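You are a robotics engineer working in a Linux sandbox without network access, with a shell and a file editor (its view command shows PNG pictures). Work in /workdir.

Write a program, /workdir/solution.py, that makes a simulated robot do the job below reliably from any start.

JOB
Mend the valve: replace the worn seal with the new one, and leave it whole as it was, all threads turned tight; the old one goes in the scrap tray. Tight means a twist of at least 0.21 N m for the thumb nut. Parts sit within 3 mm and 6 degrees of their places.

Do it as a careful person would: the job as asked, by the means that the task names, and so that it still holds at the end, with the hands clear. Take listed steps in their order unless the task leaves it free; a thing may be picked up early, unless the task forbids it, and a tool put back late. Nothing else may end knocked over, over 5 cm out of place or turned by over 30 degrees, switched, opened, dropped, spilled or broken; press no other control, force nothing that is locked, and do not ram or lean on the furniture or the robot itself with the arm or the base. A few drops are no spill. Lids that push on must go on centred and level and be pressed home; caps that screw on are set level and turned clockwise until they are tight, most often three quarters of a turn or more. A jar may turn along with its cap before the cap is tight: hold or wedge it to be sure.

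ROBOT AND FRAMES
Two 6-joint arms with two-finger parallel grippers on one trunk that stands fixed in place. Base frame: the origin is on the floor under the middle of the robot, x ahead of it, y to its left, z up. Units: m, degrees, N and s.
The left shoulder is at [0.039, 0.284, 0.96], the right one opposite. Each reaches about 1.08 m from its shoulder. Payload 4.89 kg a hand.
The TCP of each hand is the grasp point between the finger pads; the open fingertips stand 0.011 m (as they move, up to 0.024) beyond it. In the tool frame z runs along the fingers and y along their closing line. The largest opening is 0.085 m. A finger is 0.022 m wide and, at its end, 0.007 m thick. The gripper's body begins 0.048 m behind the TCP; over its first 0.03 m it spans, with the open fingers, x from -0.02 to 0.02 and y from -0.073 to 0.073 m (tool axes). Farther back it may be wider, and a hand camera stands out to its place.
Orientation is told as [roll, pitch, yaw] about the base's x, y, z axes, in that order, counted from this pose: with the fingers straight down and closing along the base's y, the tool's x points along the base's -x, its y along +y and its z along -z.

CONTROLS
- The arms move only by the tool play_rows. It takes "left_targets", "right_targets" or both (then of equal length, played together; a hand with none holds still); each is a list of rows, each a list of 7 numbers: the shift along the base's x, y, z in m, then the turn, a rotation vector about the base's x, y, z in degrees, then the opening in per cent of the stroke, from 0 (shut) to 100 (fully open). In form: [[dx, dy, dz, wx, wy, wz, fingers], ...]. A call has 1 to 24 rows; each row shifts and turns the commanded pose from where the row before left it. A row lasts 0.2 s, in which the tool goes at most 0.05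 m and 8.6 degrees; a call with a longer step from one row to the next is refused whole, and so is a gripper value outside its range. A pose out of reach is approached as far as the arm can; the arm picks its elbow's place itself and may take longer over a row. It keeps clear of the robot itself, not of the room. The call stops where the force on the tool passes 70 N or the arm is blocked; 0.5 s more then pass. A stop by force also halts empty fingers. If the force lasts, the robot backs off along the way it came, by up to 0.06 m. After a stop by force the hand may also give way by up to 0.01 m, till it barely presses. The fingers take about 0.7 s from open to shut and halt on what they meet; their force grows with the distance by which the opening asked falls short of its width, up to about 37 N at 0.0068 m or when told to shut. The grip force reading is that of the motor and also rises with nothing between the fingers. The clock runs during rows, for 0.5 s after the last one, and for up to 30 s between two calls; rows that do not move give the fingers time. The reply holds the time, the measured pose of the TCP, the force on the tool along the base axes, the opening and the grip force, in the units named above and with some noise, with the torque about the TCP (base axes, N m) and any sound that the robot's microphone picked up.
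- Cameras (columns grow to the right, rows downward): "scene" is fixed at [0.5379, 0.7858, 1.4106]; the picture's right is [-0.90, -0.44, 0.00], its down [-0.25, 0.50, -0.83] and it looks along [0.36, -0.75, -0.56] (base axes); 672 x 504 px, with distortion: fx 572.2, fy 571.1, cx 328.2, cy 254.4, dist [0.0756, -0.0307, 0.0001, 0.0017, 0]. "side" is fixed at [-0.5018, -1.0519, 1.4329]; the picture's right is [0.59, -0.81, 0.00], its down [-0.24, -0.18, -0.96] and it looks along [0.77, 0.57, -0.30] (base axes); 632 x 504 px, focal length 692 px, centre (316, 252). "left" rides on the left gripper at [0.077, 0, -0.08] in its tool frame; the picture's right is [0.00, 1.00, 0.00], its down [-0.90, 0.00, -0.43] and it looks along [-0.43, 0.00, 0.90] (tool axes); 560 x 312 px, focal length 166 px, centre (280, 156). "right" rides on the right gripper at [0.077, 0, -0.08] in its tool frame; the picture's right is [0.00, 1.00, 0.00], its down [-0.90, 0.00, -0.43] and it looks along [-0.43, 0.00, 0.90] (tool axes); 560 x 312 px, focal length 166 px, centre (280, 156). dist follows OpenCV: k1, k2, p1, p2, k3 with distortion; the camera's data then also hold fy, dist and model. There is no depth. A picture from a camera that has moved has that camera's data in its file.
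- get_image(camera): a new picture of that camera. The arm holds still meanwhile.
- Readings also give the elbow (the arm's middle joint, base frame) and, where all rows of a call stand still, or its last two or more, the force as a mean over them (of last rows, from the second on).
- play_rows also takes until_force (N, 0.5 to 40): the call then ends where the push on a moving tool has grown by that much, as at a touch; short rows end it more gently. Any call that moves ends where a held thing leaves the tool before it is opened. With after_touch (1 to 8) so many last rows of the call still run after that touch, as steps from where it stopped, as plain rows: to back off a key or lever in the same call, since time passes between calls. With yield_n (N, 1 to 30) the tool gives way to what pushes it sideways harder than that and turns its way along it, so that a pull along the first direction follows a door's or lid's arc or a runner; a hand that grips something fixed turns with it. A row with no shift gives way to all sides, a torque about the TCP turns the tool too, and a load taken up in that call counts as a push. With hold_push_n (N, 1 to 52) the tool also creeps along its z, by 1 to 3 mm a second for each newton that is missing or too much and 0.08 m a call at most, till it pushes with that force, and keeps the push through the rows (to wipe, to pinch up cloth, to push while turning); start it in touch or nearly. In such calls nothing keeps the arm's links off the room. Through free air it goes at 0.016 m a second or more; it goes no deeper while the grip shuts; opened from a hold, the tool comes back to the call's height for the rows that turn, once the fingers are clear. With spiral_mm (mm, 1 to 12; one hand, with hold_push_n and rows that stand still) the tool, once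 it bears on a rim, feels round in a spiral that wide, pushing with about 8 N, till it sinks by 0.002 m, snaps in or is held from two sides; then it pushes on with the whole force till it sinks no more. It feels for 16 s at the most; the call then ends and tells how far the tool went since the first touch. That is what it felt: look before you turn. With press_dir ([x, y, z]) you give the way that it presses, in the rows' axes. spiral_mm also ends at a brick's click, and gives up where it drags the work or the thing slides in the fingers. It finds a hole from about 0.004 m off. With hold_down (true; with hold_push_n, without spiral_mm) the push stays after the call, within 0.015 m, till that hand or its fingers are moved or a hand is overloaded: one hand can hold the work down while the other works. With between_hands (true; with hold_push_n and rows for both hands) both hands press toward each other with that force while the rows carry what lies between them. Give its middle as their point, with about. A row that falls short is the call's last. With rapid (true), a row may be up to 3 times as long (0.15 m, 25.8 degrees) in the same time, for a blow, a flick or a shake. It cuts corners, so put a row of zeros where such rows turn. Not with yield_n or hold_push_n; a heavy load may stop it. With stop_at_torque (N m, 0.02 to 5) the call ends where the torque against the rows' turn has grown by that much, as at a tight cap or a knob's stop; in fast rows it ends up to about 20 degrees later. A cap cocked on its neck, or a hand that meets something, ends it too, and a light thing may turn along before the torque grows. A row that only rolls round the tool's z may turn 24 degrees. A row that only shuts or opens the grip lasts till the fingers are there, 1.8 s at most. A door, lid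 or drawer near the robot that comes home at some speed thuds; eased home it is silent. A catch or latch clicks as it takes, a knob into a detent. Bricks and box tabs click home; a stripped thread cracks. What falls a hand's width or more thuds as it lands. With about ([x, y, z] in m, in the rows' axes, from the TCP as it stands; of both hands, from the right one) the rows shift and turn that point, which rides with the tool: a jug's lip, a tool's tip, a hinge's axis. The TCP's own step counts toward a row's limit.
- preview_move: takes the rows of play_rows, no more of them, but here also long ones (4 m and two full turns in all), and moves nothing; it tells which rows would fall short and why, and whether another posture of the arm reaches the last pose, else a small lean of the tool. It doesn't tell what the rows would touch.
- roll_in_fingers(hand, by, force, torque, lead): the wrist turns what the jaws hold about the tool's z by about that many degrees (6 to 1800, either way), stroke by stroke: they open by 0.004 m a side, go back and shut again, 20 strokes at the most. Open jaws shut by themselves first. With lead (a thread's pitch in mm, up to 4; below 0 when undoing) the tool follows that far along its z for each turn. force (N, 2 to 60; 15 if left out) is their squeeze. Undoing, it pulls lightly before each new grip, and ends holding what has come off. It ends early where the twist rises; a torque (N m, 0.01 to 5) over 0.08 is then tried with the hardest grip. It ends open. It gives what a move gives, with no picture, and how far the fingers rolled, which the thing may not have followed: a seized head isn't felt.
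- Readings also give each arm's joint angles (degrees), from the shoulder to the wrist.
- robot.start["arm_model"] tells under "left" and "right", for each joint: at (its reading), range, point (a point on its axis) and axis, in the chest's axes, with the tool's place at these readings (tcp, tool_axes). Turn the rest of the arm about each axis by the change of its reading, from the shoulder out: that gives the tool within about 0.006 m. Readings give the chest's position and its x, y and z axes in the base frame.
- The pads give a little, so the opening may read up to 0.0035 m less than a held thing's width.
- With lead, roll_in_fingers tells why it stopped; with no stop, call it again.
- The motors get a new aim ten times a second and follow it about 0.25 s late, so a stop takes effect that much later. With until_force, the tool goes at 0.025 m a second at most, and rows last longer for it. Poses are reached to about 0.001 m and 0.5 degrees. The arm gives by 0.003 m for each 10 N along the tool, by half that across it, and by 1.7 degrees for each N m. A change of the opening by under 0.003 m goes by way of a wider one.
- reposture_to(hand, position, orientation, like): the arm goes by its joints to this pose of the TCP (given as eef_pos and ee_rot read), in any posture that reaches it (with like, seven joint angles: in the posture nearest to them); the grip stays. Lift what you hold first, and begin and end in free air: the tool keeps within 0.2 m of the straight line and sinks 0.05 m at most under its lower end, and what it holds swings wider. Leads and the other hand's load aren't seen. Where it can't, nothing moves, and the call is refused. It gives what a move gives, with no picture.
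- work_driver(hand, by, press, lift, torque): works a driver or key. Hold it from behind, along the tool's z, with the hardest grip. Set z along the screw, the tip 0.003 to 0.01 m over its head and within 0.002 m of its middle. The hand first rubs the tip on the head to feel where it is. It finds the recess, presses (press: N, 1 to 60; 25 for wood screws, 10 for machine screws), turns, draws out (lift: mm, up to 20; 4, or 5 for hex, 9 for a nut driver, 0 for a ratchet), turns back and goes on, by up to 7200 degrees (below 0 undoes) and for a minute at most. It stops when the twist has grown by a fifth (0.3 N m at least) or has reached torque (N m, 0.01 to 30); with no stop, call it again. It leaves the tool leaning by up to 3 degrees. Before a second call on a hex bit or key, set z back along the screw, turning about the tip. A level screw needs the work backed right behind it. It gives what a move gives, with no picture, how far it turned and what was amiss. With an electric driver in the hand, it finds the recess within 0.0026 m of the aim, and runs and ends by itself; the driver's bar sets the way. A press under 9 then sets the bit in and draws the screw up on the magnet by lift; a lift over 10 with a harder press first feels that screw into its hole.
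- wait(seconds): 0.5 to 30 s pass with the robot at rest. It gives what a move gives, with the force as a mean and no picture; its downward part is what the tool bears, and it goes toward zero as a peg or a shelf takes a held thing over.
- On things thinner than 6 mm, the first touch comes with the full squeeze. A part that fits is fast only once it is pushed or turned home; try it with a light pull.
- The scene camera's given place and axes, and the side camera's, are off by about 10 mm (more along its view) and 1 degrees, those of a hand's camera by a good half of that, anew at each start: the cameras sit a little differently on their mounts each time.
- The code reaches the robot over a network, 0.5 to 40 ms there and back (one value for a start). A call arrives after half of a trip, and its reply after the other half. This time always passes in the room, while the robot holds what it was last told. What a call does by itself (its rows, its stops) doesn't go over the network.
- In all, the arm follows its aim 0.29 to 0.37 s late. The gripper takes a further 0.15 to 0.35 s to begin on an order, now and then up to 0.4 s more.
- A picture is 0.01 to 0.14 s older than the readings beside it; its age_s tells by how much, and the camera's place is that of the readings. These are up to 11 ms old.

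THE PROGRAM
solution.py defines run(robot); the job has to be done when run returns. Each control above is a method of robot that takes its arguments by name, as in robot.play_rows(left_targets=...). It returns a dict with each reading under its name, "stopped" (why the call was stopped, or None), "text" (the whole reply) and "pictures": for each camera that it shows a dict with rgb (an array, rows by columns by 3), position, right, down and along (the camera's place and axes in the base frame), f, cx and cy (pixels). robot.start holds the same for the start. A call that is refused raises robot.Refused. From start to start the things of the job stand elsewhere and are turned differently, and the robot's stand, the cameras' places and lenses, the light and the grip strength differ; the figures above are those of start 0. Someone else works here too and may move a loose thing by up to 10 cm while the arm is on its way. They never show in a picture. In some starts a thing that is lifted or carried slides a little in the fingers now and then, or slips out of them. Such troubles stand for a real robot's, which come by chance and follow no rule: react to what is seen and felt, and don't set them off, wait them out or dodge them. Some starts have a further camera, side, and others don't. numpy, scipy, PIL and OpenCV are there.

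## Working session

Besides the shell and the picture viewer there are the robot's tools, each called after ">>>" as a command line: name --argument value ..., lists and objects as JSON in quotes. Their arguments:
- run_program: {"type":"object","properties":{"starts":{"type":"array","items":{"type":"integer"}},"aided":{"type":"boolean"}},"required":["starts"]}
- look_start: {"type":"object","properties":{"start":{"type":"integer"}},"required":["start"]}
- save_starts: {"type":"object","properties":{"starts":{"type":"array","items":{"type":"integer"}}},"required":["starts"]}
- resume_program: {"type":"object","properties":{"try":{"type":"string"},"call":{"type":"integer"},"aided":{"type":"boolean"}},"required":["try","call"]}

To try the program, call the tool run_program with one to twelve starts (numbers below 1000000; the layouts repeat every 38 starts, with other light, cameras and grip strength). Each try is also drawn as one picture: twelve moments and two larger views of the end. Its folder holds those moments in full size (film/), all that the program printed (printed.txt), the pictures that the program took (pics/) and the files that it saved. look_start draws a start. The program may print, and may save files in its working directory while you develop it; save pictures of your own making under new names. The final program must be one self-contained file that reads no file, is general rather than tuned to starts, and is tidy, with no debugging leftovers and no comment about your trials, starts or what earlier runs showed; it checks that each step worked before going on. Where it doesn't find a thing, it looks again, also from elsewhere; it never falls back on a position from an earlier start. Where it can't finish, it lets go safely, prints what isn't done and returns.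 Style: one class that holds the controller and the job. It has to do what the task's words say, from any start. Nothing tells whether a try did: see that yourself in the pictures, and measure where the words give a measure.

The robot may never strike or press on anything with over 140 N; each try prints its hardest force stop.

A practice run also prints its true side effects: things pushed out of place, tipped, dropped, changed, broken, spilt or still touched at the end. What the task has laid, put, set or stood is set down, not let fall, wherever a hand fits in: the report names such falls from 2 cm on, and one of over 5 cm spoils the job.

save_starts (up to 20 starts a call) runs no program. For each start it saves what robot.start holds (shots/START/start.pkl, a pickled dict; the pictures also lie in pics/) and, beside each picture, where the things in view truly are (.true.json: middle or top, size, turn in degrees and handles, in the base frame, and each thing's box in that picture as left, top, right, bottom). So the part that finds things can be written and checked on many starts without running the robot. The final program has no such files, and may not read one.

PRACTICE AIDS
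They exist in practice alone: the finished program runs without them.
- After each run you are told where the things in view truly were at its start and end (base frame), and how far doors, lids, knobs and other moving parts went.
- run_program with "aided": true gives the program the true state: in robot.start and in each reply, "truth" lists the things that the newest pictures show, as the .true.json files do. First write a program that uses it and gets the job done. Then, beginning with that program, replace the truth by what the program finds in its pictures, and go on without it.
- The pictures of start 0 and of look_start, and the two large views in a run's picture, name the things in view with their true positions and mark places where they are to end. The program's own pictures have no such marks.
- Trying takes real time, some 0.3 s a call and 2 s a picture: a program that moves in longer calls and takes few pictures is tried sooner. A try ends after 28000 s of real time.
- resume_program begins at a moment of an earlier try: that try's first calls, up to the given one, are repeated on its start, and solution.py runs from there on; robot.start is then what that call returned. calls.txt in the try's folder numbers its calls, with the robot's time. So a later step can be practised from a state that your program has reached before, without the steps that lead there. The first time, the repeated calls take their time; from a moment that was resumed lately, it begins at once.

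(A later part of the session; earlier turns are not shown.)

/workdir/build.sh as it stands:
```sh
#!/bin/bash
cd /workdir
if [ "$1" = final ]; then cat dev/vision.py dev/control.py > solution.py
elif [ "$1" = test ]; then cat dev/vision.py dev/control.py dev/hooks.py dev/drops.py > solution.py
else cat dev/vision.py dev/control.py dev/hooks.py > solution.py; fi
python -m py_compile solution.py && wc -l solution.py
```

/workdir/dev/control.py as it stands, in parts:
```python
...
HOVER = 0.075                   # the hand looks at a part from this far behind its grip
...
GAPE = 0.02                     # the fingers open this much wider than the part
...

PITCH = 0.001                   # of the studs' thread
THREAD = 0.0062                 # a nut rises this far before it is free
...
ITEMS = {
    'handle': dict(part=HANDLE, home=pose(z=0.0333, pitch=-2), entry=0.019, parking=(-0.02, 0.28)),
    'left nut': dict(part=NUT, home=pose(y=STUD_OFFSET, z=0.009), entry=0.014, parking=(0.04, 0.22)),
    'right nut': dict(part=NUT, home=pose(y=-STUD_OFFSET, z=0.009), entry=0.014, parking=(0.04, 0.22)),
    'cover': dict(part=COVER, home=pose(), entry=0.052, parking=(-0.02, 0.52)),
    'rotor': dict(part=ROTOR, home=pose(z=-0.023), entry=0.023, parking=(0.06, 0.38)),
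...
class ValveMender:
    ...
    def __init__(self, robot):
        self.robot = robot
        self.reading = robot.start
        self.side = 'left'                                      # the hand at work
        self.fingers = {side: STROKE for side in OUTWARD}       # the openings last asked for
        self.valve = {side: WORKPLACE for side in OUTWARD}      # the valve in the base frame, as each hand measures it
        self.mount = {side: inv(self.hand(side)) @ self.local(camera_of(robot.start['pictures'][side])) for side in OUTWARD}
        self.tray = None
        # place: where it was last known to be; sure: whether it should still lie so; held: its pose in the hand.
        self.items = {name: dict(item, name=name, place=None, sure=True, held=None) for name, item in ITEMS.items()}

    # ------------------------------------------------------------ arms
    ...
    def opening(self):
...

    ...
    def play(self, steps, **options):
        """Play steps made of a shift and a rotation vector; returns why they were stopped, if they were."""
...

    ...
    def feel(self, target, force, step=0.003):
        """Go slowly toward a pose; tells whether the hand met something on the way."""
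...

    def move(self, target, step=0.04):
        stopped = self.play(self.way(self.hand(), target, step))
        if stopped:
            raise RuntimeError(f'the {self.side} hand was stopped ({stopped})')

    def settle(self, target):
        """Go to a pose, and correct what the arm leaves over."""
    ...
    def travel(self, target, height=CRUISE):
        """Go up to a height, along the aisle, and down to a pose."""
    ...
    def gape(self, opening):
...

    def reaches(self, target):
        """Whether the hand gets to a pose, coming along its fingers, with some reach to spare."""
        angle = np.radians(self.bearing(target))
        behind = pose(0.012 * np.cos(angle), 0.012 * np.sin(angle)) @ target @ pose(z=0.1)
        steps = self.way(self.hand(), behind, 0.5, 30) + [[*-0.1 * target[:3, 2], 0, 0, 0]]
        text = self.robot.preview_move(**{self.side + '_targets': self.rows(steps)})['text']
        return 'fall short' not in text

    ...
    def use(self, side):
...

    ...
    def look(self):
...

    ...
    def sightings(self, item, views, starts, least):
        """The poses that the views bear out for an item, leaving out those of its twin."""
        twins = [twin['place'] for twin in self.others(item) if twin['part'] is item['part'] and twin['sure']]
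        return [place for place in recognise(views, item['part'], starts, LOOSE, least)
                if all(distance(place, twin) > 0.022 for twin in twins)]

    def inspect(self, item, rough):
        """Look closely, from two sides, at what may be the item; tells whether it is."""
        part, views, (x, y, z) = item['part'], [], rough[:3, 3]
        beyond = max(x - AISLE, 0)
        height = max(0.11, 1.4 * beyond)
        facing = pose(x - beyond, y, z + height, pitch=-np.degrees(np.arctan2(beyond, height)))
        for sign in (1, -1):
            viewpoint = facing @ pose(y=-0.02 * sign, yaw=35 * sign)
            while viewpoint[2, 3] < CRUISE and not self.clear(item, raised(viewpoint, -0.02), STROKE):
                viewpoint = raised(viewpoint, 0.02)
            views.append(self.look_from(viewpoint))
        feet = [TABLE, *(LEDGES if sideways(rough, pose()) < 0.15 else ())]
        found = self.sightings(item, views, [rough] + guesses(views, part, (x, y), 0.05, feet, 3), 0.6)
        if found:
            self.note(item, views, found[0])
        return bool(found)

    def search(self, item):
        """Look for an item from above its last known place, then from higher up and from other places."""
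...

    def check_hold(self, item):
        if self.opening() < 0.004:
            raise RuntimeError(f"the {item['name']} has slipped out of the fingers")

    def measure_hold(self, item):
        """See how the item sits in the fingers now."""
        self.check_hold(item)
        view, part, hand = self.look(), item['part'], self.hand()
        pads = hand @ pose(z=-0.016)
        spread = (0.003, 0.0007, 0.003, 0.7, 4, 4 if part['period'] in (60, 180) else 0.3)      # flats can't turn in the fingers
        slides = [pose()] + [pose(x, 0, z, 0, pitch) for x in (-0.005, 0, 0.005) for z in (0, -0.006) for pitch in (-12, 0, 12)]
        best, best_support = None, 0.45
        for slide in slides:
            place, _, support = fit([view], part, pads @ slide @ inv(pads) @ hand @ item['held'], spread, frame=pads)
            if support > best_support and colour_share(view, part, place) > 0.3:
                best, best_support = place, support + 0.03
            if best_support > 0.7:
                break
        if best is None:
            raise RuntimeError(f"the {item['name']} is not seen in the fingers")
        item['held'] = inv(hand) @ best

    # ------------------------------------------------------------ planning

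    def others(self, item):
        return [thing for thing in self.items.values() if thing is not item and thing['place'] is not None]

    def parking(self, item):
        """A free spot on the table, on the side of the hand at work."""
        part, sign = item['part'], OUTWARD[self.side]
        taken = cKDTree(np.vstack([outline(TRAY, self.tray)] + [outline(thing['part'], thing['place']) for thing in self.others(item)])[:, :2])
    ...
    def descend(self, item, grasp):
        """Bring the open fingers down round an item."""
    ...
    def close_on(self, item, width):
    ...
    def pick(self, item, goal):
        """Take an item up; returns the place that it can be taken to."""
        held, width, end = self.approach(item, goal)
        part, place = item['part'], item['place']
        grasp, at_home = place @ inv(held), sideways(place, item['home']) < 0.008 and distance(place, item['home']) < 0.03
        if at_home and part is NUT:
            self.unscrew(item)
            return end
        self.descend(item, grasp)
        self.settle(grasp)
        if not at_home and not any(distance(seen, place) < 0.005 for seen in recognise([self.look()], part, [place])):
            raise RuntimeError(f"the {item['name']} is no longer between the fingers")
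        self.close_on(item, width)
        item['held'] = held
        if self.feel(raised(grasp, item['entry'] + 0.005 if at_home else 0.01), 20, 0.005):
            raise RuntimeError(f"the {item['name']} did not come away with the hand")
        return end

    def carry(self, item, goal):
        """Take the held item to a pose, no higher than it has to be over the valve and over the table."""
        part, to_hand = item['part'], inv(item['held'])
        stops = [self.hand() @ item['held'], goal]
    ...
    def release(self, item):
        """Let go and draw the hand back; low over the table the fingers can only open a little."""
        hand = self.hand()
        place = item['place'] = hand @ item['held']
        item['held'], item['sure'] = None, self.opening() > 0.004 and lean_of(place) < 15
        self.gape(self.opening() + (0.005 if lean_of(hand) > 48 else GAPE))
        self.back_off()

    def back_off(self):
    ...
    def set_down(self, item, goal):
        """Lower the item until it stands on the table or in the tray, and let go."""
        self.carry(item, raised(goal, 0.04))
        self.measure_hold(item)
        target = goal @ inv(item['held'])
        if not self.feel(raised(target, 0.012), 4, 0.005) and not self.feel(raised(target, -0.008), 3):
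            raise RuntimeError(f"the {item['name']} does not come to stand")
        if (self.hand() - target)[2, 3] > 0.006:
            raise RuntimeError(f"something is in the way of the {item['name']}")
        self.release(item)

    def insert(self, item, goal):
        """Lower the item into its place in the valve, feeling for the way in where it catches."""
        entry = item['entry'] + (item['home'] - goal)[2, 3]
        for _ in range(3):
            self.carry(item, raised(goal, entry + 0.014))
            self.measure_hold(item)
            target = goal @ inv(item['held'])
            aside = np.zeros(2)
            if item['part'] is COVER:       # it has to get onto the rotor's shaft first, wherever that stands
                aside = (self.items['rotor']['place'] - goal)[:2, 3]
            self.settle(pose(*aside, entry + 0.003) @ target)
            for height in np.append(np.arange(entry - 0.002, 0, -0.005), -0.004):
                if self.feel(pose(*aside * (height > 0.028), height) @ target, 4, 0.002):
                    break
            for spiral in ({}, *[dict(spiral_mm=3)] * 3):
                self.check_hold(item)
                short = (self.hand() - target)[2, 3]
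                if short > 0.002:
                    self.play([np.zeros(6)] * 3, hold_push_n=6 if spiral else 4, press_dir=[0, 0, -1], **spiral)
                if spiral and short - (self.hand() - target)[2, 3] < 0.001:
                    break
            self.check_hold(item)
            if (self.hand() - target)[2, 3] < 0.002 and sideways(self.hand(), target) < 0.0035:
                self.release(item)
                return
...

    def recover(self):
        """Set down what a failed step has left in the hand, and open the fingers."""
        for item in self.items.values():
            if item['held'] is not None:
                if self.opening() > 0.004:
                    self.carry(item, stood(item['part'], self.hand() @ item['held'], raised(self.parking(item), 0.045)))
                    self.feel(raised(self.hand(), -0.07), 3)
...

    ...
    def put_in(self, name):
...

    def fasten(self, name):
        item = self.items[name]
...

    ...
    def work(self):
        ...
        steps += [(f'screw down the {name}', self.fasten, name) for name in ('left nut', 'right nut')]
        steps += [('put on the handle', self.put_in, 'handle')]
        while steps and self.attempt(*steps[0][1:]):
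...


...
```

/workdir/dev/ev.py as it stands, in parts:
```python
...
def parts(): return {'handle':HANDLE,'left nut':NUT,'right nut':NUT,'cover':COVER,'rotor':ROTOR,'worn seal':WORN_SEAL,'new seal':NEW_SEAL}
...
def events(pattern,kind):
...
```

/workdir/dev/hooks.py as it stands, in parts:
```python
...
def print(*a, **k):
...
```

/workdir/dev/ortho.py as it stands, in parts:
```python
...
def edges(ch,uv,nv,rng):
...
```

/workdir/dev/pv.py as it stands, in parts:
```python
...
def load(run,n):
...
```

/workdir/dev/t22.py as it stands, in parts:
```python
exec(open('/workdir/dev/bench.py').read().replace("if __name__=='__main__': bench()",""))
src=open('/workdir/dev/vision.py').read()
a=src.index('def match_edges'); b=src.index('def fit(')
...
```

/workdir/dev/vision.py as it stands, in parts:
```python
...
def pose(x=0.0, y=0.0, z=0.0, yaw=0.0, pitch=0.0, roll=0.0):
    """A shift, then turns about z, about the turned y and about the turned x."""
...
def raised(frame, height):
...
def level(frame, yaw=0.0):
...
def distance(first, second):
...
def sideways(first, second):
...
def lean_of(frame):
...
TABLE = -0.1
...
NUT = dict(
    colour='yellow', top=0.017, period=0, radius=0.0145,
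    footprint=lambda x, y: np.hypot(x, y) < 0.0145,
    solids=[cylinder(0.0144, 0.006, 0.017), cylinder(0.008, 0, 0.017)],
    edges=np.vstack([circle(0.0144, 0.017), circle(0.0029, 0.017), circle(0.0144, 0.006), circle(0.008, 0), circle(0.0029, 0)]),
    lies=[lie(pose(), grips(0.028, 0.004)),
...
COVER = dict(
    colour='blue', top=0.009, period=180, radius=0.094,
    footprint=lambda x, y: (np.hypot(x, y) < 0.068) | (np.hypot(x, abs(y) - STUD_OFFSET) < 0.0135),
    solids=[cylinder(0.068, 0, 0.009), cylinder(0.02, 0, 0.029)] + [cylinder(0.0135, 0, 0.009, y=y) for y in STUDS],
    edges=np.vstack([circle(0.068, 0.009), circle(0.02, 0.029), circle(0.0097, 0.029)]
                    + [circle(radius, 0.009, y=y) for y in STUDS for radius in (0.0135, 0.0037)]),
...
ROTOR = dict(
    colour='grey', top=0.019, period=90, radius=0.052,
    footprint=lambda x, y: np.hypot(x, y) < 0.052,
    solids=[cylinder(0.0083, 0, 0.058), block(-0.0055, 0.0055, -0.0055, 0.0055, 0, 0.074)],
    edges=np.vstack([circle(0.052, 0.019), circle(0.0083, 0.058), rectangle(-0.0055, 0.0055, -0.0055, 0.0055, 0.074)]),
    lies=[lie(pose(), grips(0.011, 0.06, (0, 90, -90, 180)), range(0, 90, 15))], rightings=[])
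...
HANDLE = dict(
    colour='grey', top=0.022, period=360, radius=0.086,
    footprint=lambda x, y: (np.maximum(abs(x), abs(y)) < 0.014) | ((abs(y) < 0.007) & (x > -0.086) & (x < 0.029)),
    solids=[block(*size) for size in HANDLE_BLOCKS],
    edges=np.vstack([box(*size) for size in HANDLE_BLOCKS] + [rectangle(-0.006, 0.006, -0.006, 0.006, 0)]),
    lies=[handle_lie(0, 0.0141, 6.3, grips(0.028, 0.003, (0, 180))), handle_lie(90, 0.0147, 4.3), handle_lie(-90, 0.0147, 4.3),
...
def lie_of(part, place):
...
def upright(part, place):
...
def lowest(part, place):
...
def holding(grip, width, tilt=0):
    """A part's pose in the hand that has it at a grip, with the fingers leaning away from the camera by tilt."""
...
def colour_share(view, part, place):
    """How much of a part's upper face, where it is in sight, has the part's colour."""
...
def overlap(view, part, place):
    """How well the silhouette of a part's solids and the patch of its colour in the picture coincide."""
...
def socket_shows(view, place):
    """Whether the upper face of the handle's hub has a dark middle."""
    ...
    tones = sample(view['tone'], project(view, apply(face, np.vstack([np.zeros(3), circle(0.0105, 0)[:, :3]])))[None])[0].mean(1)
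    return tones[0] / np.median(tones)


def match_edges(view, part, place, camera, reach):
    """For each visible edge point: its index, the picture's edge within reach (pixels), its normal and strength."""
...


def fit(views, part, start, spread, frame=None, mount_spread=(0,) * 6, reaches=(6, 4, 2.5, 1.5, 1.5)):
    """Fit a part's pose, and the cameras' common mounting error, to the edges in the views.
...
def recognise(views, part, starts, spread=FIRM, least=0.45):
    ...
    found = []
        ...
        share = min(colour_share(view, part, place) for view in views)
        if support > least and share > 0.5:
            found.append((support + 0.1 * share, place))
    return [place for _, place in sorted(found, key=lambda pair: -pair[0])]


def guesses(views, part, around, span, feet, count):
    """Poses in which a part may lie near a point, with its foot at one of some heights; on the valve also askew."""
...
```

```bash
cd /workdir && for r in runs/01[68]*; do grep -B3 -A2 "PRINT Trouble.*\(slipped\|was stopped\|not seen in the f\)" $r/log.txt | sed 's/T\[[^]]*\]//' | cut -c1-210; done | head -70
```

```text
  301.8    play  1  l [ -1.2  79.4  96.7  -0.    0.2 120.4] F[-0.1, -0.4, -0.5]  op 26.7/46  
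  305.9    play  17  l [  0.8 210.2  95.4   0.    0.    0.5] F[-0.1, -0.7, 0.4]  op 0.0/36  ['heard: thud']
  306.6    play  4  l [  0.6 210.   95.1   0.    0.    0.6] F[-0.2, 0.4, -0.3]  op 0.0/36 STOP stopped in row 2 (left hand): the held thing left the tool; the commanded pose is now the measured one 
  306.6  PRINT Trouble: the left hand was stopped (stopped in row 2 (left hand): the held thing left the tool; the commanded pose is now the measured one).
  306.6  > release left nut
  307.9   play  1  l [  0.7 210.1  95.    0.    0.    0.6] F[0.5, 0.6, 0.4]  op 20.0/0  
--
  728.6    play  1  r [  40.8 -221.6  -26.5    0.1    0.1    0. ] F[0.2, -0.7, -0.8]  op 26.6/46  
  729.7    play  2  r [  -0.6 -209.   -27.2    0.1    0.     0. ] F[-0.5, -0.9, 0.0]  op 7.5/2  
  730.6    play  4  r [   0.1 -210.1   -8.2    0.1    0.2    0. ] F[0.3, -0.6, -1.1]  op 0.0/32 STOP stopped in row 3 (right hand): the held thing left the tool; the commanded pose is now the measured one 
  730.6  PRINT Trouble: the right hand was stopped (stopped in row 3 (right hand): the held thing left the tool; the commanded pose is now the measured one).
  730.6  > release right nut
  731.9   play  1  r [  -0.7 -209.2   -8.5    0.1    0.1    0. ] F[0.5, 0.0, 0.1]  op 19.8/0  
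--
  923.8    play  1  r [ -20.8 -279.3  -30.6    0.    -6.     0. ] F[0.4, 0.1, -0.2]  op 27.9/46  
  924.8    play  2  r [  -1.  -209.6  -30.1    0.    -2.3    0. ] F[0.0, -0.3, 0.0]  op 2.1/2  
  925.8    play  4  r [   0.2 -211.2  -17.9    0.1   -2.2    0. ] F[0.2, 0.4, 0.3]  op 0.0/37 STOP stopped in row 3 (right hand): the held thing left the tool; the commanded pose is now the measured one 
  925.8  PRINT Trouble: the right hand was stopped (stopped in row 3 (right hand): the held thing left the tool; the commanded pose is now the measured one).
  925.8  > release handle
  927.2   play  1  r [  -0.5 -210.3  -17.8    0.1   -2.3    0. ] F[-0.3, -0.7, -0.7]  op 20.1/0  
  207.8    play  4  r [  -1.6 -208.7  -27.     0.     0.2   -0.2] F[0.3, -0.2, -0.5]  op 26.7/40  
  208.9    play  2  r [  40.8 -220.1  -27.7   -0.1    0.2   -0.2] F[-0.7, -0.5, -0.2]  op 0.0/12  
  209.8    play  1  r [  40.7 -220.2  -28.2   -0.2    0.    -0.2] F[0.2, 0.3, 0.1]  op 0.0/30 STOP stopped in row 1 (right hand): the held thing left the tool; the commanded pose is now the measured one 
  209.8  PRINT Trouble: the right hand was stopped (stopped in row 1 (right hand): the held thing left the tool; the commanded pose is now the measured one).
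  209.8  > release right nut
  211.1   play  1  r [  40.8 -220.4  -28.7   -0.2    0.    -0.2] F[-0.4, -0.2, 0.5]  op 20.1/0  
  516.3   > insert cover 
  517.2    play  1  r [ -21.1 -521.   -17.6    0.1   -0.    -0. ] F[0.2, -0.3, 0.6]  op 35.4/1  
  518.3    play  8  r [ -17.4 -478.1  -19.5    0.2    0.1   -0. ] F[0.1, -3.3, -0.6]  op 0.0/33 STOP stopped in row 3 (right hand): the held thing left the tool; the commanded pose is now the measured one 
  518.3  PRINT Trouble: the right hand was stopped (stopped in row 3 (right hand): the held thing left the tool; the commanded pose is now the measured one).
  518.3  > release cover
  519.8   play  1  r [ -18.6 -481.6  -18.     0.2    0.1    0.1] F[-0.3, 0.0, 0.1]  op 19.8/0  
--
  878.3    play  2  r [  -1.7 -209.5  -29.1   -0.4   -2.3    0.2] F[0.2, 0.0, -0.6]  op 28.0/41  
  879.8    play  4  r [  -0.6 -209.4   95.8   -0.3   -2.3    0.2] F[-0.5, 0.1, 0.1]  op 27.6/0  ['heard: thud']
  881.0    play  6  r [   0.1 -154.8   94.7   -0.3   -2.1    0.1] F[-0.5, 0.1, 0.7]  op 0.3/30 STOP stopped in row 4 (right hand): the held thing left the tool; the commanded pose is now the measured one 
  881.0  PRINT Trouble: the right hand was stopped (stopped in row 4 (right hand): the held thing left the tool; the commanded pose is now the measured one).
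  881.0  > release handle
  882.3   play  1  r [  -0.7 -157.2   94.7   -0.3   -2.1    0.1] F[-0.4, 0.0, 0.4]  op 19.7/0  
  698.7    play  2  r [  -0.3 -209.9  -25.9    0.2    0.1   -0. ] F[0.2, -0.3, 0.0]  op 26.6/34  
  700.0    play  3  r [  -1.2 -210.    72.9    0.2    0.2   -0. ] F[-0.1, -0.4, -0.2]  op 26.1/1  
  701.1    play  4  r [   0.3 -162.8   75.     0.2    0.1    0.1] F[-0.4, 1.5, 0.3]  op 0.0/28 STOP stopped in row 3 (right hand): the held thing left the tool; the commanded pose is now the measured one ['hear
  701.1  PRINT Trouble: the right hand was stopped (stopped in row 3 (right hand): the held thing left the tool; the commanded pose is now the measured one).
  701.1  > release right nut
  702.3   play  1  r [   1.1 -165.7   74.8    0.2    0.1   -0. ] F[0.3, 0.4, 0.0]  op 20.1/0  
```

```bash
cd /workdir && python - <<'EOF'
import re
s=open('dev/vision.py').read()
s=s.replace("    return tones[0] / np.median(tones)\n","    return tones[0] < 0.75 * np.median(tones)\n")
s=s.replace('''def match_edges(view,''','''def cue(view, part, place):
    """What speaks for or against a pose of a part whose lies differ little in their edges."""
    if part is NUT:
        return 2 * (overlap(view, part, place) - 0.75)
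    if part is HANDLE:
        upside_down = lie_of(part, place) is part['lies'][-1]
        return 0.06 * upright(part, place) - 0.3 * (socket_shows(view, place) != upside_down)
    return 0


def match_edges(view,''')
s=s.replace('''        if support > least and share > 0.5:
            found.append((support + 0.1 * share, place))
    return [place for _, place in sorted(found, key=lambda pair: -pair[0])]
''','''        if support > least and share > 0.5 and lowest(part, place) > TABLE - 0.008:
            found.append((support + 0.1 * share + np.mean([cue(view, part, place) for view in views]), place))
    return [place for merit, place in sorted(found, key=lambda pair: -pair[0]) if merit > 0]
''')
open('dev/vision.py','w').write(s)
EOF
cat > dev/t29.py <<'EOF'
exec(open('/workdir/dev/ev.py').read())
R=collections.defaultdict(list) if 'collections' in dir() else None
import collections; R=collections.defaultdict(list)
for run,n,name,P,rest in events('01[678]*','note'):
    part=parts()[name]
    if part not in (NUT,HANDLE) if False else not (part is NUT or part is HANDLE): continue
    v=load(run,n)
    k=(name.split()[-1],'home' if np.hypot(*P[:2,3])<.1 and P[2,3]>0 else 'table')
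    R[k].append((round(float(overlap(v,part,P) if part is NUT else socket_shows(v,P)),2),run,n,round(lowest(part,P)-TABLE,4)))
for k,a in R.items():
    a.sort(); print(k,len(a),a[:4],a[len(a)//2],a[-4:] if k[0]=='handle' else '', min(x[3] for x in a))
EOF
python dev/t29.py | cut -c1-600
python - <<'EOF'
import re,glob
# low grip force while a thing is held
for f in sorted(glob.glob('/workdir/runs/01[678]*/log.txt')):
    L=open(f).read().split('\n'); on=False
    for i,l in enumerate(L):
        if re.search('> (insert|set_down)',l): on=True
        if '> release' in l or 'PRINT' in l: on=False
        m=re.search(r'op ([\d.]+)/(\d+)',l)
        if on and m and int(m.group(2))<22 and not any('PRINT' in x for x in L[i:i+4]): print(f.split('/')[-2],l[:170])
EOF
```

```text
('handle', 'home') 36 [(0.0, '016_start1', 14, np.float64(0.1328)), (0.0, '016_start1', 70, np.float64(0.1328)), (0.0, '016_start6', 14, np.float64(0.1328)), (0.0, '016_start6', 60, np.float64(0.1328))] (0.0, '018_start14', 14, np.float64(0.1328)) [(0.0, '018_start36', 14, np.float64(0.1328)), (0.0, '018_start36', 64, np.float64(0.1328)), (0.0, '018_start7', 14, np.float64(0.1328)), (0.0, '018_start7', 59, np.float64(0.1328))] 0.1328
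('handle', 'table') 73 [(0.0, '016_start1', 16, np.float64(-0.0)), (0.0, '016_start1', 62, np.float64(-0.0)), (0.0, '016_start1', 66, np.float64(-0.0)), (0.0, '016_start1', 67, np.float64(-0.0))] (0.0, '018_start3', 56, np.float64(-0.0)) [(1.0, '017_start8', 112, np.float64(-0.0)), (1.0, '017_start8', 113, np.float64(-0.0)), (1.0, '017_start8', 120, np.float64(-0.0)), (1.0, '017_start8', 121, np.float64(-0.0))] -0.0077
('nut', 'home') 88 [(0.75, '018_start32', 55, np.float64(0.109)), (0.78, '016_start1', 61, np.float64(0.109)), (0.79, '016_start6', 56, np.float64(0.109)), (0.79, '018_start13', 50, np.float64(0.109))] (0.84, '018_start22', 17, np.float64(0.109))  0.109
('nut', 'table') 73 [(0.2, '017_start9', 24, np.float64(-0.0029)), (0.75, '017_start9', 29, np.float64(-0.0009)), (0.76, '018_start13', 46, np.float64(0.0)), (0.77, '016_start1', 57, np.float64(0.0))] (0.83, '018_start3', 51, np.float64(0.0))  -0.006
018_start12   716.8    play  1  r [  40.4 -219.7  -26.6    0.1    0.1    0. ] F[-0.8, 0.5, -0.7] T[0.03, -0.04, -0.02] op 29.2/9  
```

```bash
cd /workdir && python - <<'EOF'
s=open('dev/control.py').read()
def rep(a,b):
    global s
    assert s.count(a)==1,(s.count(a),a)
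    s=s.replace(a,b)
rep("""        # place: where it was last known to be; sure: whether it should still lie so; held: its pose in the hand.
        self.items = {name: dict(item, name=name, place=None, sure=True, held=None) for name, item in ITEMS.items()}
""","""        # place: where it was last known to be; sure: whether it should still lie so; tipped: whether the fingers
        # have felt that it is not upright; held: its pose in the hand.
        self.items = {name: dict(item, name=name, place=None, sure=True, tipped=False, held=None) for name, item in ITEMS.items()}
""")
rep("""            raise RuntimeError(f'the {self.side} hand was stopped ({stopped})')
""","""            raise RuntimeError(f'the {self.side} hand was stopped ({stopped})')
        self.check_hold()
""")
rep("""    def reaches(self, target):""","""    def holds(self):
        \"\"\"Whether the shut fingers have something between them; slack fingers are given time to close.\"\"\"
        if self.reading[self.side + '_grasp_force'] < 15:
            self.play([np.zeros(6)] * 3)
        return self.opening() > 0.004

    def check_hold(self):
        for item in self.items.values():
            if item['held'] is not None and not self.holds():
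                raise RuntimeError(f"the {item['name']} has slipped out of the fingers")

    def reaches(self, target):""")
rep("""                if all(distance(place, twin) > 0.022 for twin in twins)]
""","""                if all(distance(place, twin) > 0.022 for twin in twins) and not (item['tipped'] and upright(item['part'], place))]
""")
rep("""        found = self.sightings(item, views, [rough] + guesses(views, part, (x, y), 0.05, feet, 3), 0.6)
""","""        found = self.sightings(item, views, [rough] + guesses(views, part, (x, y), 0.05, feet, 3), 0.5 if part is HANDLE else 0.56)
""")
a=s.index("    def check_hold(self, item):"); b=s.index("    # ------------------------------------------------------------ planning")
s=s[:a]+'''    def measure_hold(self, item):
        """See how the item sits in the fingers now. Mostly it sinks or twists a little, so that is tried first."""
        self.check_hold()
        view, part, hand = self.look(), item['part'], self.hand()
        pads, round_hub = hand @ pose(z=-0.016), part['period'] in (60, 180)
        yaws = (0, 5, -5, 10, -10) if round_hub else (0,)
        usual = [pose(0, 0, z, yaw) for z in (0, -0.005) for yaw in yaws]
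        rare = [pose(x, 0, z, 0, pitch) for x in (-0.005, 0, 0.005) for z in (0, -0.006) for pitch in (-12, 0, 12)]
        best, needed = None, 0.45
        for slides, along, tilt, margin in ((usual, 0.0005, 1, 0), (rare, 0.003, 4, 0.08)):
            needed += margin * (best is not None)
            for slide in slides:
                place, _, support = fit([view], part, pads @ slide @ inv(pads) @ hand @ item['held'],
                                        (along, 0.0007, 0.003, 0.7, tilt, 4 if round_hub else 0.3), frame=pads)
                if support > needed and colour_share(view, part, place) > 0.3:
                    best, needed = place, support + 0.01
            if needed > 0.65:
                break
        if best is None:
            raise RuntimeError(f"the {item['name']} is not seen in the fingers")
        item['held'] = inv(hand) @ best

'''+s[b:]
rep("""        self.close_on(item, width)
        item['held'] = held
""","""        self.close_on(item, width)
        item['tipped'] = part is HANDLE and not at_home and 0.023 < self.opening() < 0.0268     # its hub is wider than high
        if item['tipped']:
            self.gape(width + GAPE)
            self.back_off()
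            item['sure'] = False
            raise RuntimeError('the handle lies on its side')
        item['held'] = held
""")
rep("""        place = item['place'] = hand @ item['held']
        item['held'], item['sure'] = None, self.opening() > 0.004 and lean_of(place) < 15
""","""        item['sure'] = upright(item['part'], item['place']) and lean_of(hand @ item['held']) < 15
        item['place'], item['held'] = hand @ item['held'], None
""")
rep("""        self.carry(item, raised(goal, 0.04))
        self.measure_hold(item)
""","""        self.carry(item, raised(goal, 0.04))
        if upright(item['part'], item['place']):
            self.measure_hold(item)
""")
a=s.index("    def insert(self, item, goal):"); b=s.index("    def recover(self):")
s=s[:a]+'''    def work_in(self, item, target):
        """Feel for the way in where an item has caught; tells whether it has got to its target."""
        def short():
            self.check_hold()
            return (self.hand() - target)[2, 3]

        def press(force, **options):
            self.play([np.zeros(6)] * 3, hold_push_n=force, press_dir=[0, 0, -1], **options)

        slack = 0.006 if item['part'] is HANDLE else 0.002      # the handle sinks home when let go
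        if short() > slack:
            press(4)
        for _ in range(3):
            before = short()
            if before < (ON_SHAFT if item['part'] is COVER else slack):
                break
            press(6, spiral_mm=3)
            if before - short() < 0.001:
                break
        for nudge in NUDGES if item['part'] is COVER else ():       # a spiral on the shaft would turn the rotor
            if slack < short() < ON_SHAFT:
                self.move(raised(nudge @ target, short() + 0.002))
                self.feel(raised(nudge @ target, -0.004), 4, 0.002)
        return short() < slack and sideways(self.hand(), target) < 0.0055

    def insert(self, item, goal):
        """Lower the item into its place in the valve, and let go."""
        entry = item['entry'] + (item['home'] - goal)[2, 3]
        for _ in range(3):
            self.carry(item, raised(goal, entry + 0.014))
            self.measure_hold(item)
            target = goal @ inv(item['held'])
            aside = np.zeros(2)
            if item['part'] is COVER:       # it has to get onto the rotor's shaft first, wherever that stands
                aside = (self.items['rotor']['place'] - goal)[:2, 3]
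            self.settle(pose(*aside, entry + 0.003) @ target)
            for height in np.append(np.arange(entry - 0.002, 0, -0.005), -0.004):
                if self.feel(pose(*aside * (height > ON_SHAFT), height) @ target, 4, 0.002):
                    break
            if self.work_in(item, target):
                self.release(item)
                return
            self.feel(raised(self.hand(), entry + 0.005 - (self.hand() - target)[2, 3]), 20, 0.005)
        raise RuntimeError(f"the {item['name']} does not go into its place")

'''+s[b:]
rep("""                if self.opening() > 0.004:
                    self.carry(item, stood""","""                if self.holds():
                    self.carry(item, stood""")
rep("""                self.check_hold(item)
                item['held'] = None
""","""                self.check_hold()
                item['held'] = None
""")
rep("""PITCH = 0.001 ""","""ON_SHAFT = 0.028                # below this height the cover is guided by the rotor's shaft
NUDGES = [pose(yaw=yaw) for yaw in (0, 1.2, -1.2, 2.4, -2.4)] + [pose(*shift) for shift in 0.0012 * np.vstack([np.eye(2), -np.eye(2)])]

PITCH = 0.001 """)
rep("""    def fasten(self, name):""","""    def put_on_handle(self):
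        \"\"\"Pinch the rotor's square end, which sets it straight, and put the handle on it.\"\"\"
        handle, rotor = self.items['handle'], self.items['rotor']
        if handle['sure'] and handle['place'][2, 3] < 0:
            self.use(handle['side'])
            grip, width = ROTOR['lies'][0]['grips'][0]
            grasp = level(rotor['home']) @ inv(holding(grip, width))
            self.gape(width + GAPE)
            self.travel(raised(grasp, HOVER))
            self.descend(rotor, grasp)
            self.gape(0)
            self.gape(width + GAPE)
            self.back_off()
        self.put_in('handle')

    def fasten(self, name):""")
rep("[('put on the handle', self.put_in, 'handle')]","[('put on the handle', self.put_on_handle)]")
open('dev/control.py','w').write(s)
EOF
grep -n "check_hold" dev/control.py; ./build.sh
```

```text
114:        self.check_hold()
149:    def check_hold(self):
340:        self.check_hold()
509:            self.check_hold()
622:                self.check_hold()
1355 solution.py
```

```bash
cd /workdir && ./build.sh test && cp -r dev dev_bak6
```

```text
1408 solution.py
```

>>> run_program --starts '[1,8,17,21,0,27,30,9,18]' --aided true

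```text
start 1: the program ran to its end; ended at 1451 s after 1003 calls; force stops 0; side effects: valve handle on the floor; picture: runs/019_start1/film.png
truly, at the start (base frame, m): new seal middle [0.846, 0.307, 0.75], turned -158.0 degrees; valve cover middle [0.75, -0.05, 0.854], turned -90.0 degrees; valve handle middle [0.722, -0.05, 0.886], turned -90.0 degrees; thumb nut middle [0.75, 0.03, 0.857], turned -90.0 degrees; thumb nut middle [0.75, -0.13, 0.857], turned -90.0 degrees; scrap tray top [1.04, -0.38, 0.744], turned -90.0 degrees
truly, at the end (base frame, m): new seal middle [0.846, 0.307, 0.75], turned -158.0 degrees; valve cover middle [0.75, -0.05, 0.854], turned -90.0 degrees; valve handle middle [0.186, -0.151, 0.013], turned -4.0 degrees; thumb nut middle [0.75, 0.03, 0.857], turned -90.0 degrees; thumb nut middle [0.75, -0.13, 0.857], turned -90.0 degrees; scrap tray top [1.04, -0.38, 0.744], turned -90.0 degrees; leaflet middle [1.035, -0.024, 0.873], turned -83.0 degrees
Trouble: the handle lies on its side.
Trouble: the handle has slipped out of the fingers.
Trouble: the handle is not where it should be.
Trouble: the handle lies on its side.
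Trouble: the handle is not where it should be.
Trouble: the handle lies on its side.
Trouble: the fingers did not close on the handle.
Trouble: the handle is no longer between the fingers.
Trouble: the handle is no longer between the fingers.
Trouble: the handle is no longer between the fingers.
Trouble: the handle is no longer between the fingers.
Trouble: the fingers did not close on the handle.
time 1451.4 pictures 212

start 8: the program ran to its end; ended at 311 s after 199 calls; force stops 0; side effects: none; picture: runs/019_start8/film.png
truly, at the start (base frame, m): new seal middle [0.91, 0.356, 0.75], turned -41.0 degrees; valve cover middle [0.75, -0.05, 0.854], turned -90.0 degrees; valve handle middle [0.722, -0.05, 0.886], turned -90.0 degrees; thumb nut middle [0.75, 0.03, 0.857], turned -90.0 degrees; thumb nut middle [0.75, -0.13, 0.857], turned -90.0 degrees; scrap tray top [1.04, -0.38, 0.744], turned -90.0 degrees
truly, at the end (base frame, m): new seal middle [0.91, 0.356, 0.75], turned -41.0 degrees; valve rotor middle [0.749, -0.05, 0.855], turned -89.0 degrees; valve cover middle [0.75, -0.05, 0.854], turned -90.0 degrees; valve handle middle [0.759, -0.202, 0.753], turned -112.0 degrees; thumb nut middle [0.75, 0.03, 0.857], turned -90.0 degrees; thumb nut middle [0.75, -0.13, 0.857], turned -90.0 degrees; scrap tray top [1.04, -0.38, 0.744], turned -90.0 degrees
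Trouble: the right hand does not get at the handle.
Trouble: the left hand does not get at the handle.
Trouble: the right hand does not get at the handle.
Trouble: the left hand does not get at the handle.
Trouble: the right hand does not get at the handle.
Trouble: the left hand does not get at the handle.
time 310.6 pictures 49

start 17: the program ran to its end; ended at 1280 s after 878 calls; force stops 0; side effects: none; picture: runs/019_start17/film.png
truly, at the start (base frame, m): new seal middle [0.773, 0.212, 0.75], turned 126.0 degrees; valve cover middle [0.75, -0.05, 0.854], turned -90.0 degrees; valve handle middle [0.722, -0.05, 0.886], turned -90.0 degrees; thumb nut middle [0.75, 0.03, 0.857], turned -90.0 degrees; thumb nut middle [0.75, -0.13, 0.857], turned -90.0 degrees; scrap tray top [1.04, -0.38, 0.744], turned -90.0 degrees
truly, at the end (base frame, m): new seal middle [0.773, 0.212, 0.75], turned 126.0 degrees; valve cover middle [0.75, -0.05, 0.854], turned -90.0 degrees; valve handle middle [0.698, -0.306, 0.753], turned 99.0 degrees; thumb nut middle [0.75, 0.03, 0.857], turned -90.0 degrees; thumb nut middle [0.75, -0.13, 0.857], turned -90.0 degrees; scrap tray top [1.04, -0.38, 0.744], turned -90.0 degrees
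Trouble: the handle is no longer between the fingers.
Trouble: the handle lies on its side.
Trouble: the handle is no longer between the fingers.
Trouble: the handle does not go into its place.
Trouble: the handle is not where it should be.
Trouble: the handle is not where it should be.
time 1279.9 pictures 172

start 21: the program ran to its end; ended at 456 s after 323 calls; force stops 0; side effects: none; picture: runs/019_start21/film.png
truly, at the start (base frame, m): new seal middle [0.849, 0.193, 0.75], turned -175.0 degrees; valve rotor middle [0.75, -0.05, 0.855], turned -90.0 degrees; valve cover middle [0.75, -0.05, 0.854], turned -90.0 degrees; valve handle middle [0.722, -0.05, 0.886], turned -90.0 degrees; thumb nut middle [0.75, 0.03, 0.857], turned -90.0 degrees; thumb nut middle [0.75, -0.13, 0.857], turned -90.0 degrees; scrap tray top [1.04, -0.38, 0.744], turned -90.0 degrees
truly, at the end (base frame, m): new seal middle [0.849, 0.193, 0.75], turned -175.0 degrees; valve rotor middle [0.749, -0.05, 0.855], turned -89.0 degrees; valve cover middle [0.75, -0.05, 0.854], turned -90.0 degrees; valve handle middle [0.705, -0.332, 0.753], turned -177.0 degrees; thumb nut middle [0.75, 0.03, 0.857], turned -90.0 degrees; thumb nut middle [0.75, -0.13, 0.857], turned -90.0 degrees; scrap tray top [1.04, -0.38, 0.744], turned -90.0 degrees; scrap tray middle [1.04, -0.38, 0.752], turned -90.0 degrees
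Trouble: the handle is no longer between the fingers.
Trouble: the handle is no longer between the fingers.
Trouble: the handle is no longer between the fingers.
Trouble: the handle is no longer between the fingers.
Trouble: the handle is no longer between the fingers.
Trouble: the handle is no longer between the fingers.
time 456.4 pictures 74

start 0: the program ran to its end; ended at 608 s after 391 calls; force stops 0; side effects: none; picture: runs/019_start0/film.png
truly, at the start (base frame, m): new seal middle [0.906, 0.36, 0.75], turned 47.0 degrees; valve cover middle [0.75, -0.1, 0.854], turned -90.0 degrees; valve handle middle [0.722, -0.1, 0.886], turned -90.0 degrees; thumb nut middle [0.75, -0.02, 0.857], turned -90.0 degrees; thumb nut middle [0.75, -0.18, 0.857], turned -90.0 degrees; scrap tray top [1.04, -0.43, 0.744], turned -90.0 degrees
truly, at the end (base frame, m): new seal middle [0.906, 0.36, 0.75], turned 47.0 degrees; valve rotor middle [0.75, -0.101, 0.855], turned -90.0 degrees; valve cover middle [0.615, -0.276, 0.754], turned -65.0 degrees; valve handle middle [0.695, -0.38, 0.751], turned -90.0 degrees; thumb nut middle [0.791, 0.12, 0.748], turned -157.0 degrees; thumb nut middle [0.789, -0.32, 0.748], turned 113.0 degrees; scrap tray top [1.04, -0.43, 0.744], turned -90.0 degrees
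Trouble: something is in the way of the handle.
Trouble: the right nut has slipped out of the fingers.
Trouble: the fingers did not close on the cover.
Trouble: the fingers did not close on the cover.
Trouble: the fingers did not close on the cover.
Trouble: the fingers did not close on the cover.
Trouble: the fingers did not close on the cover.
Trouble: the fingers did not close on the cover.
time 608.4 pictures 59

start 27: the program ran to its end; ended at 512 s after 333 calls; force stops 0; side effects: none; picture: runs/019_start27/film.png
truly, at the start (base frame, m): new seal middle [0.807, 0.2, 0.75], turned -29.0 degrees; valve cover middle [0.75, -0.1, 0.854], turned -90.0 degrees; valve handle middle [0.722, -0.1, 0.886], turned -90.0 degrees; thumb nut middle [0.75, -0.02, 0.857], turned -90.0 degrees; thumb nut middle [0.75, -0.18, 0.857], turned -90.0 degrees; scrap tray top [1.04, -0.43, 0.744], turned -90.0 degrees
truly, at the end (base frame, m): new seal middle [0.807, 0.2, 0.75], turned -29.0 degrees; valve rotor middle [0.75, -0.1, 0.855], turned -90.0 degrees; valve cover middle [0.633, -0.269, 0.754], turned -41.0 degrees; valve handle middle [0.702, -0.382, 0.751], turned -90.0 degrees; thumb nut middle [0.729, 0.12, 0.748], turned -132.0 degrees; thumb nut middle [0.79, -0.321, 0.748], turned -157.0 degrees; scrap tray top [1.04, -0.43, 0.744], turned -90.0 degrees; scrap tray middle [1.04, -0.43, 0.752], turned -90.0 degrees
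Trouble: the fingers did not close on the cover.
Trouble: the fingers did not close on the cover.
Trouble: the fingers did not close on the cover.
Trouble: the fingers did not close on the cover.
Trouble: the fingers did not close on the cover.
Trouble: the fingers did not close on the cover.
time 512.1 pictures 46

start 30: the program ran to its end; ended at 447 s after 294 calls; force stops 0; side effects: none; picture: runs/019_start30/film.png
truly, at the start (base frame, m): new seal middle [0.712, 0.18, 0.75], turned -46.0 degrees; valve cover middle [0.75, -0.1, 0.854], turned -90.0 degrees; valve handle middle [0.722, -0.1, 0.886], turned -90.0 degrees; thumb nut middle [0.75, -0.02, 0.857], turned -90.0 degrees; thumb nut middle [0.75, -0.18, 0.857], turned -90.0 degrees; scrap tray top [1.04, -0.43, 0.744], turned -90.0 degrees
truly, at the end (base frame, m): new seal middle [0.712, 0.18, 0.75], turned -46.0 degrees; valve rotor middle [0.749, -0.099, 0.854], turned -90.0 degrees; valve cover middle [0.66, -0.235, 0.754], turned -2.0 degrees; valve handle middle [0.701, -0.382, 0.751], turned -90.0 degrees; thumb nut middle [0.791, 0.12, 0.748], turned -158.0 degrees; thumb nut middle [0.79, -0.32, 0.748], turned -172.0 degrees; scrap tray top [1.04, -0.43, 0.744], turned -90.0 degrees; scrap tray middle [1.04, -0.43, 0.752], turned -90.0 degrees
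Trouble: the fingers did not close on the cover.
Trouble: the fingers did not close on the cover.
Trouble: the fingers did not close on the cover.
Trouble: the fingers did not close on the cover.
Trouble: the fingers did not close on the cover.
Trouble: the fingers did not close on the cover.
time 447.2 pictures 38

start 9: the program ran to its end; ended at 1472 s after 1051 calls; force stops 0; side effects: none; picture: runs/019_start9/film.png
truly, at the start (base frame, m): new seal middle [0.85, 0.244, 0.75], turned 28.0 degrees; valve cover middle [0.75, 0.0, 0.854], turned -90.0 degrees; valve handle middle [0.722, 0.0, 0.886], turned -90.0 degrees; thumb nut middle [0.75, 0.08, 0.857], turned -90.0 degrees; thumb nut middle [0.75, -0.08, 0.857], turned -90.0 degrees; scrap tray top [1.04, -0.33, 0.744], turned -90.0 degrees
truly, at the end (base frame, m): new seal middle [0.85, 0.244, 0.75], turned 28.0 degrees; valve rotor middle [0.75, 0.0, 0.855], turned -90.0 degrees; valve cover middle [0.749, 0.0, 0.855], turned -91.0 degrees; valve handle middle [0.695, -0.299, 0.751], turned -147.0 degrees; thumb nut middle [0.75, 0.08, 0.857], turned -90.0 degrees; thumb nut middle [0.715, -0.279, 0.748], turned -70.0 degrees; scrap tray top [1.04, -0.33, 0.744], turned -90.0 degrees; scrap tray middle [1.04, -0.33, 0.752], turned -90.0 degrees
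Trouble: something is in the way of the right nut.
Trouble: the right nut does not stay in its place.
Trouble: the right nut does not stay in its place.
Trouble: the right nut does not stay in its place.
Trouble: the right nut does not stay in its place.
Trouble: the right nut does not stay in its place.
Trouble: the right nut does not stay in its place.
time 1472.3 pictures 208

start 18: the program ran to its end; ended at 501 s after 330 calls; force stops 0; side effects: valve nut1 is still touched; picture: runs/019_start18/film.png
truly, at the start (base frame, m): new seal middle [0.759, 0.172, 0.75], turned -97.0 degrees; valve cover middle [0.8, -0.05, 0.854], turned -90.0 degrees; valve handle middle [0.772, -0.05, 0.886], turned -90.0 degrees; thumb nut middle [0.8, 0.03, 0.857], turned -90.0 degrees; thumb nut middle [0.8, -0.13, 0.857], turned -90.0 degrees; scrap tray top [1.09, -0.38, 0.744], turned -90.0 degrees
truly, at the end (base frame, m): new seal middle [0.759, 0.172, 0.75], turned -97.0 degrees; valve rotor middle [0.8, -0.05, 0.855], turned -90.0 degrees; valve cover middle [0.8, -0.05, 0.855], turned -90.0 degrees; valve handle middle [0.748, -0.336, 0.751], turned -89.0 degrees; thumb nut middle [0.8, 0.03, 0.857], turned -82.0 degrees; thumb nut middle [0.798, -0.192, 0.748], turned -68.0 degrees; scrap tray top [1.09, -0.38, 0.744], turned -90.0 degrees; leaflet middle [1.08, -0.031, 0.873], turned -78.0 degrees
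Trouble: the right hand was stopped (stopped in row 2 (right hand): the held thing left the tool; the commanded pose is now the measured one).
Trouble: the right nut did not come away with the hand.
Trouble: the right hand was stopped (stopped in row 2 (right hand): the held thing left the tool; the commanded pose is now the measured one).
Trouble: the right hand was stopped (stopped in row 2 (right hand): the held thing left the tool; the commanded pose is now the measured one).
Trouble: the right hand was stopped (stopped in row 2 (right hand): the held thing left the tool; the commanded pose is now the measured one).
Trouble: the right nut did not come away with the hand.
time 501.3 pictures 54
```

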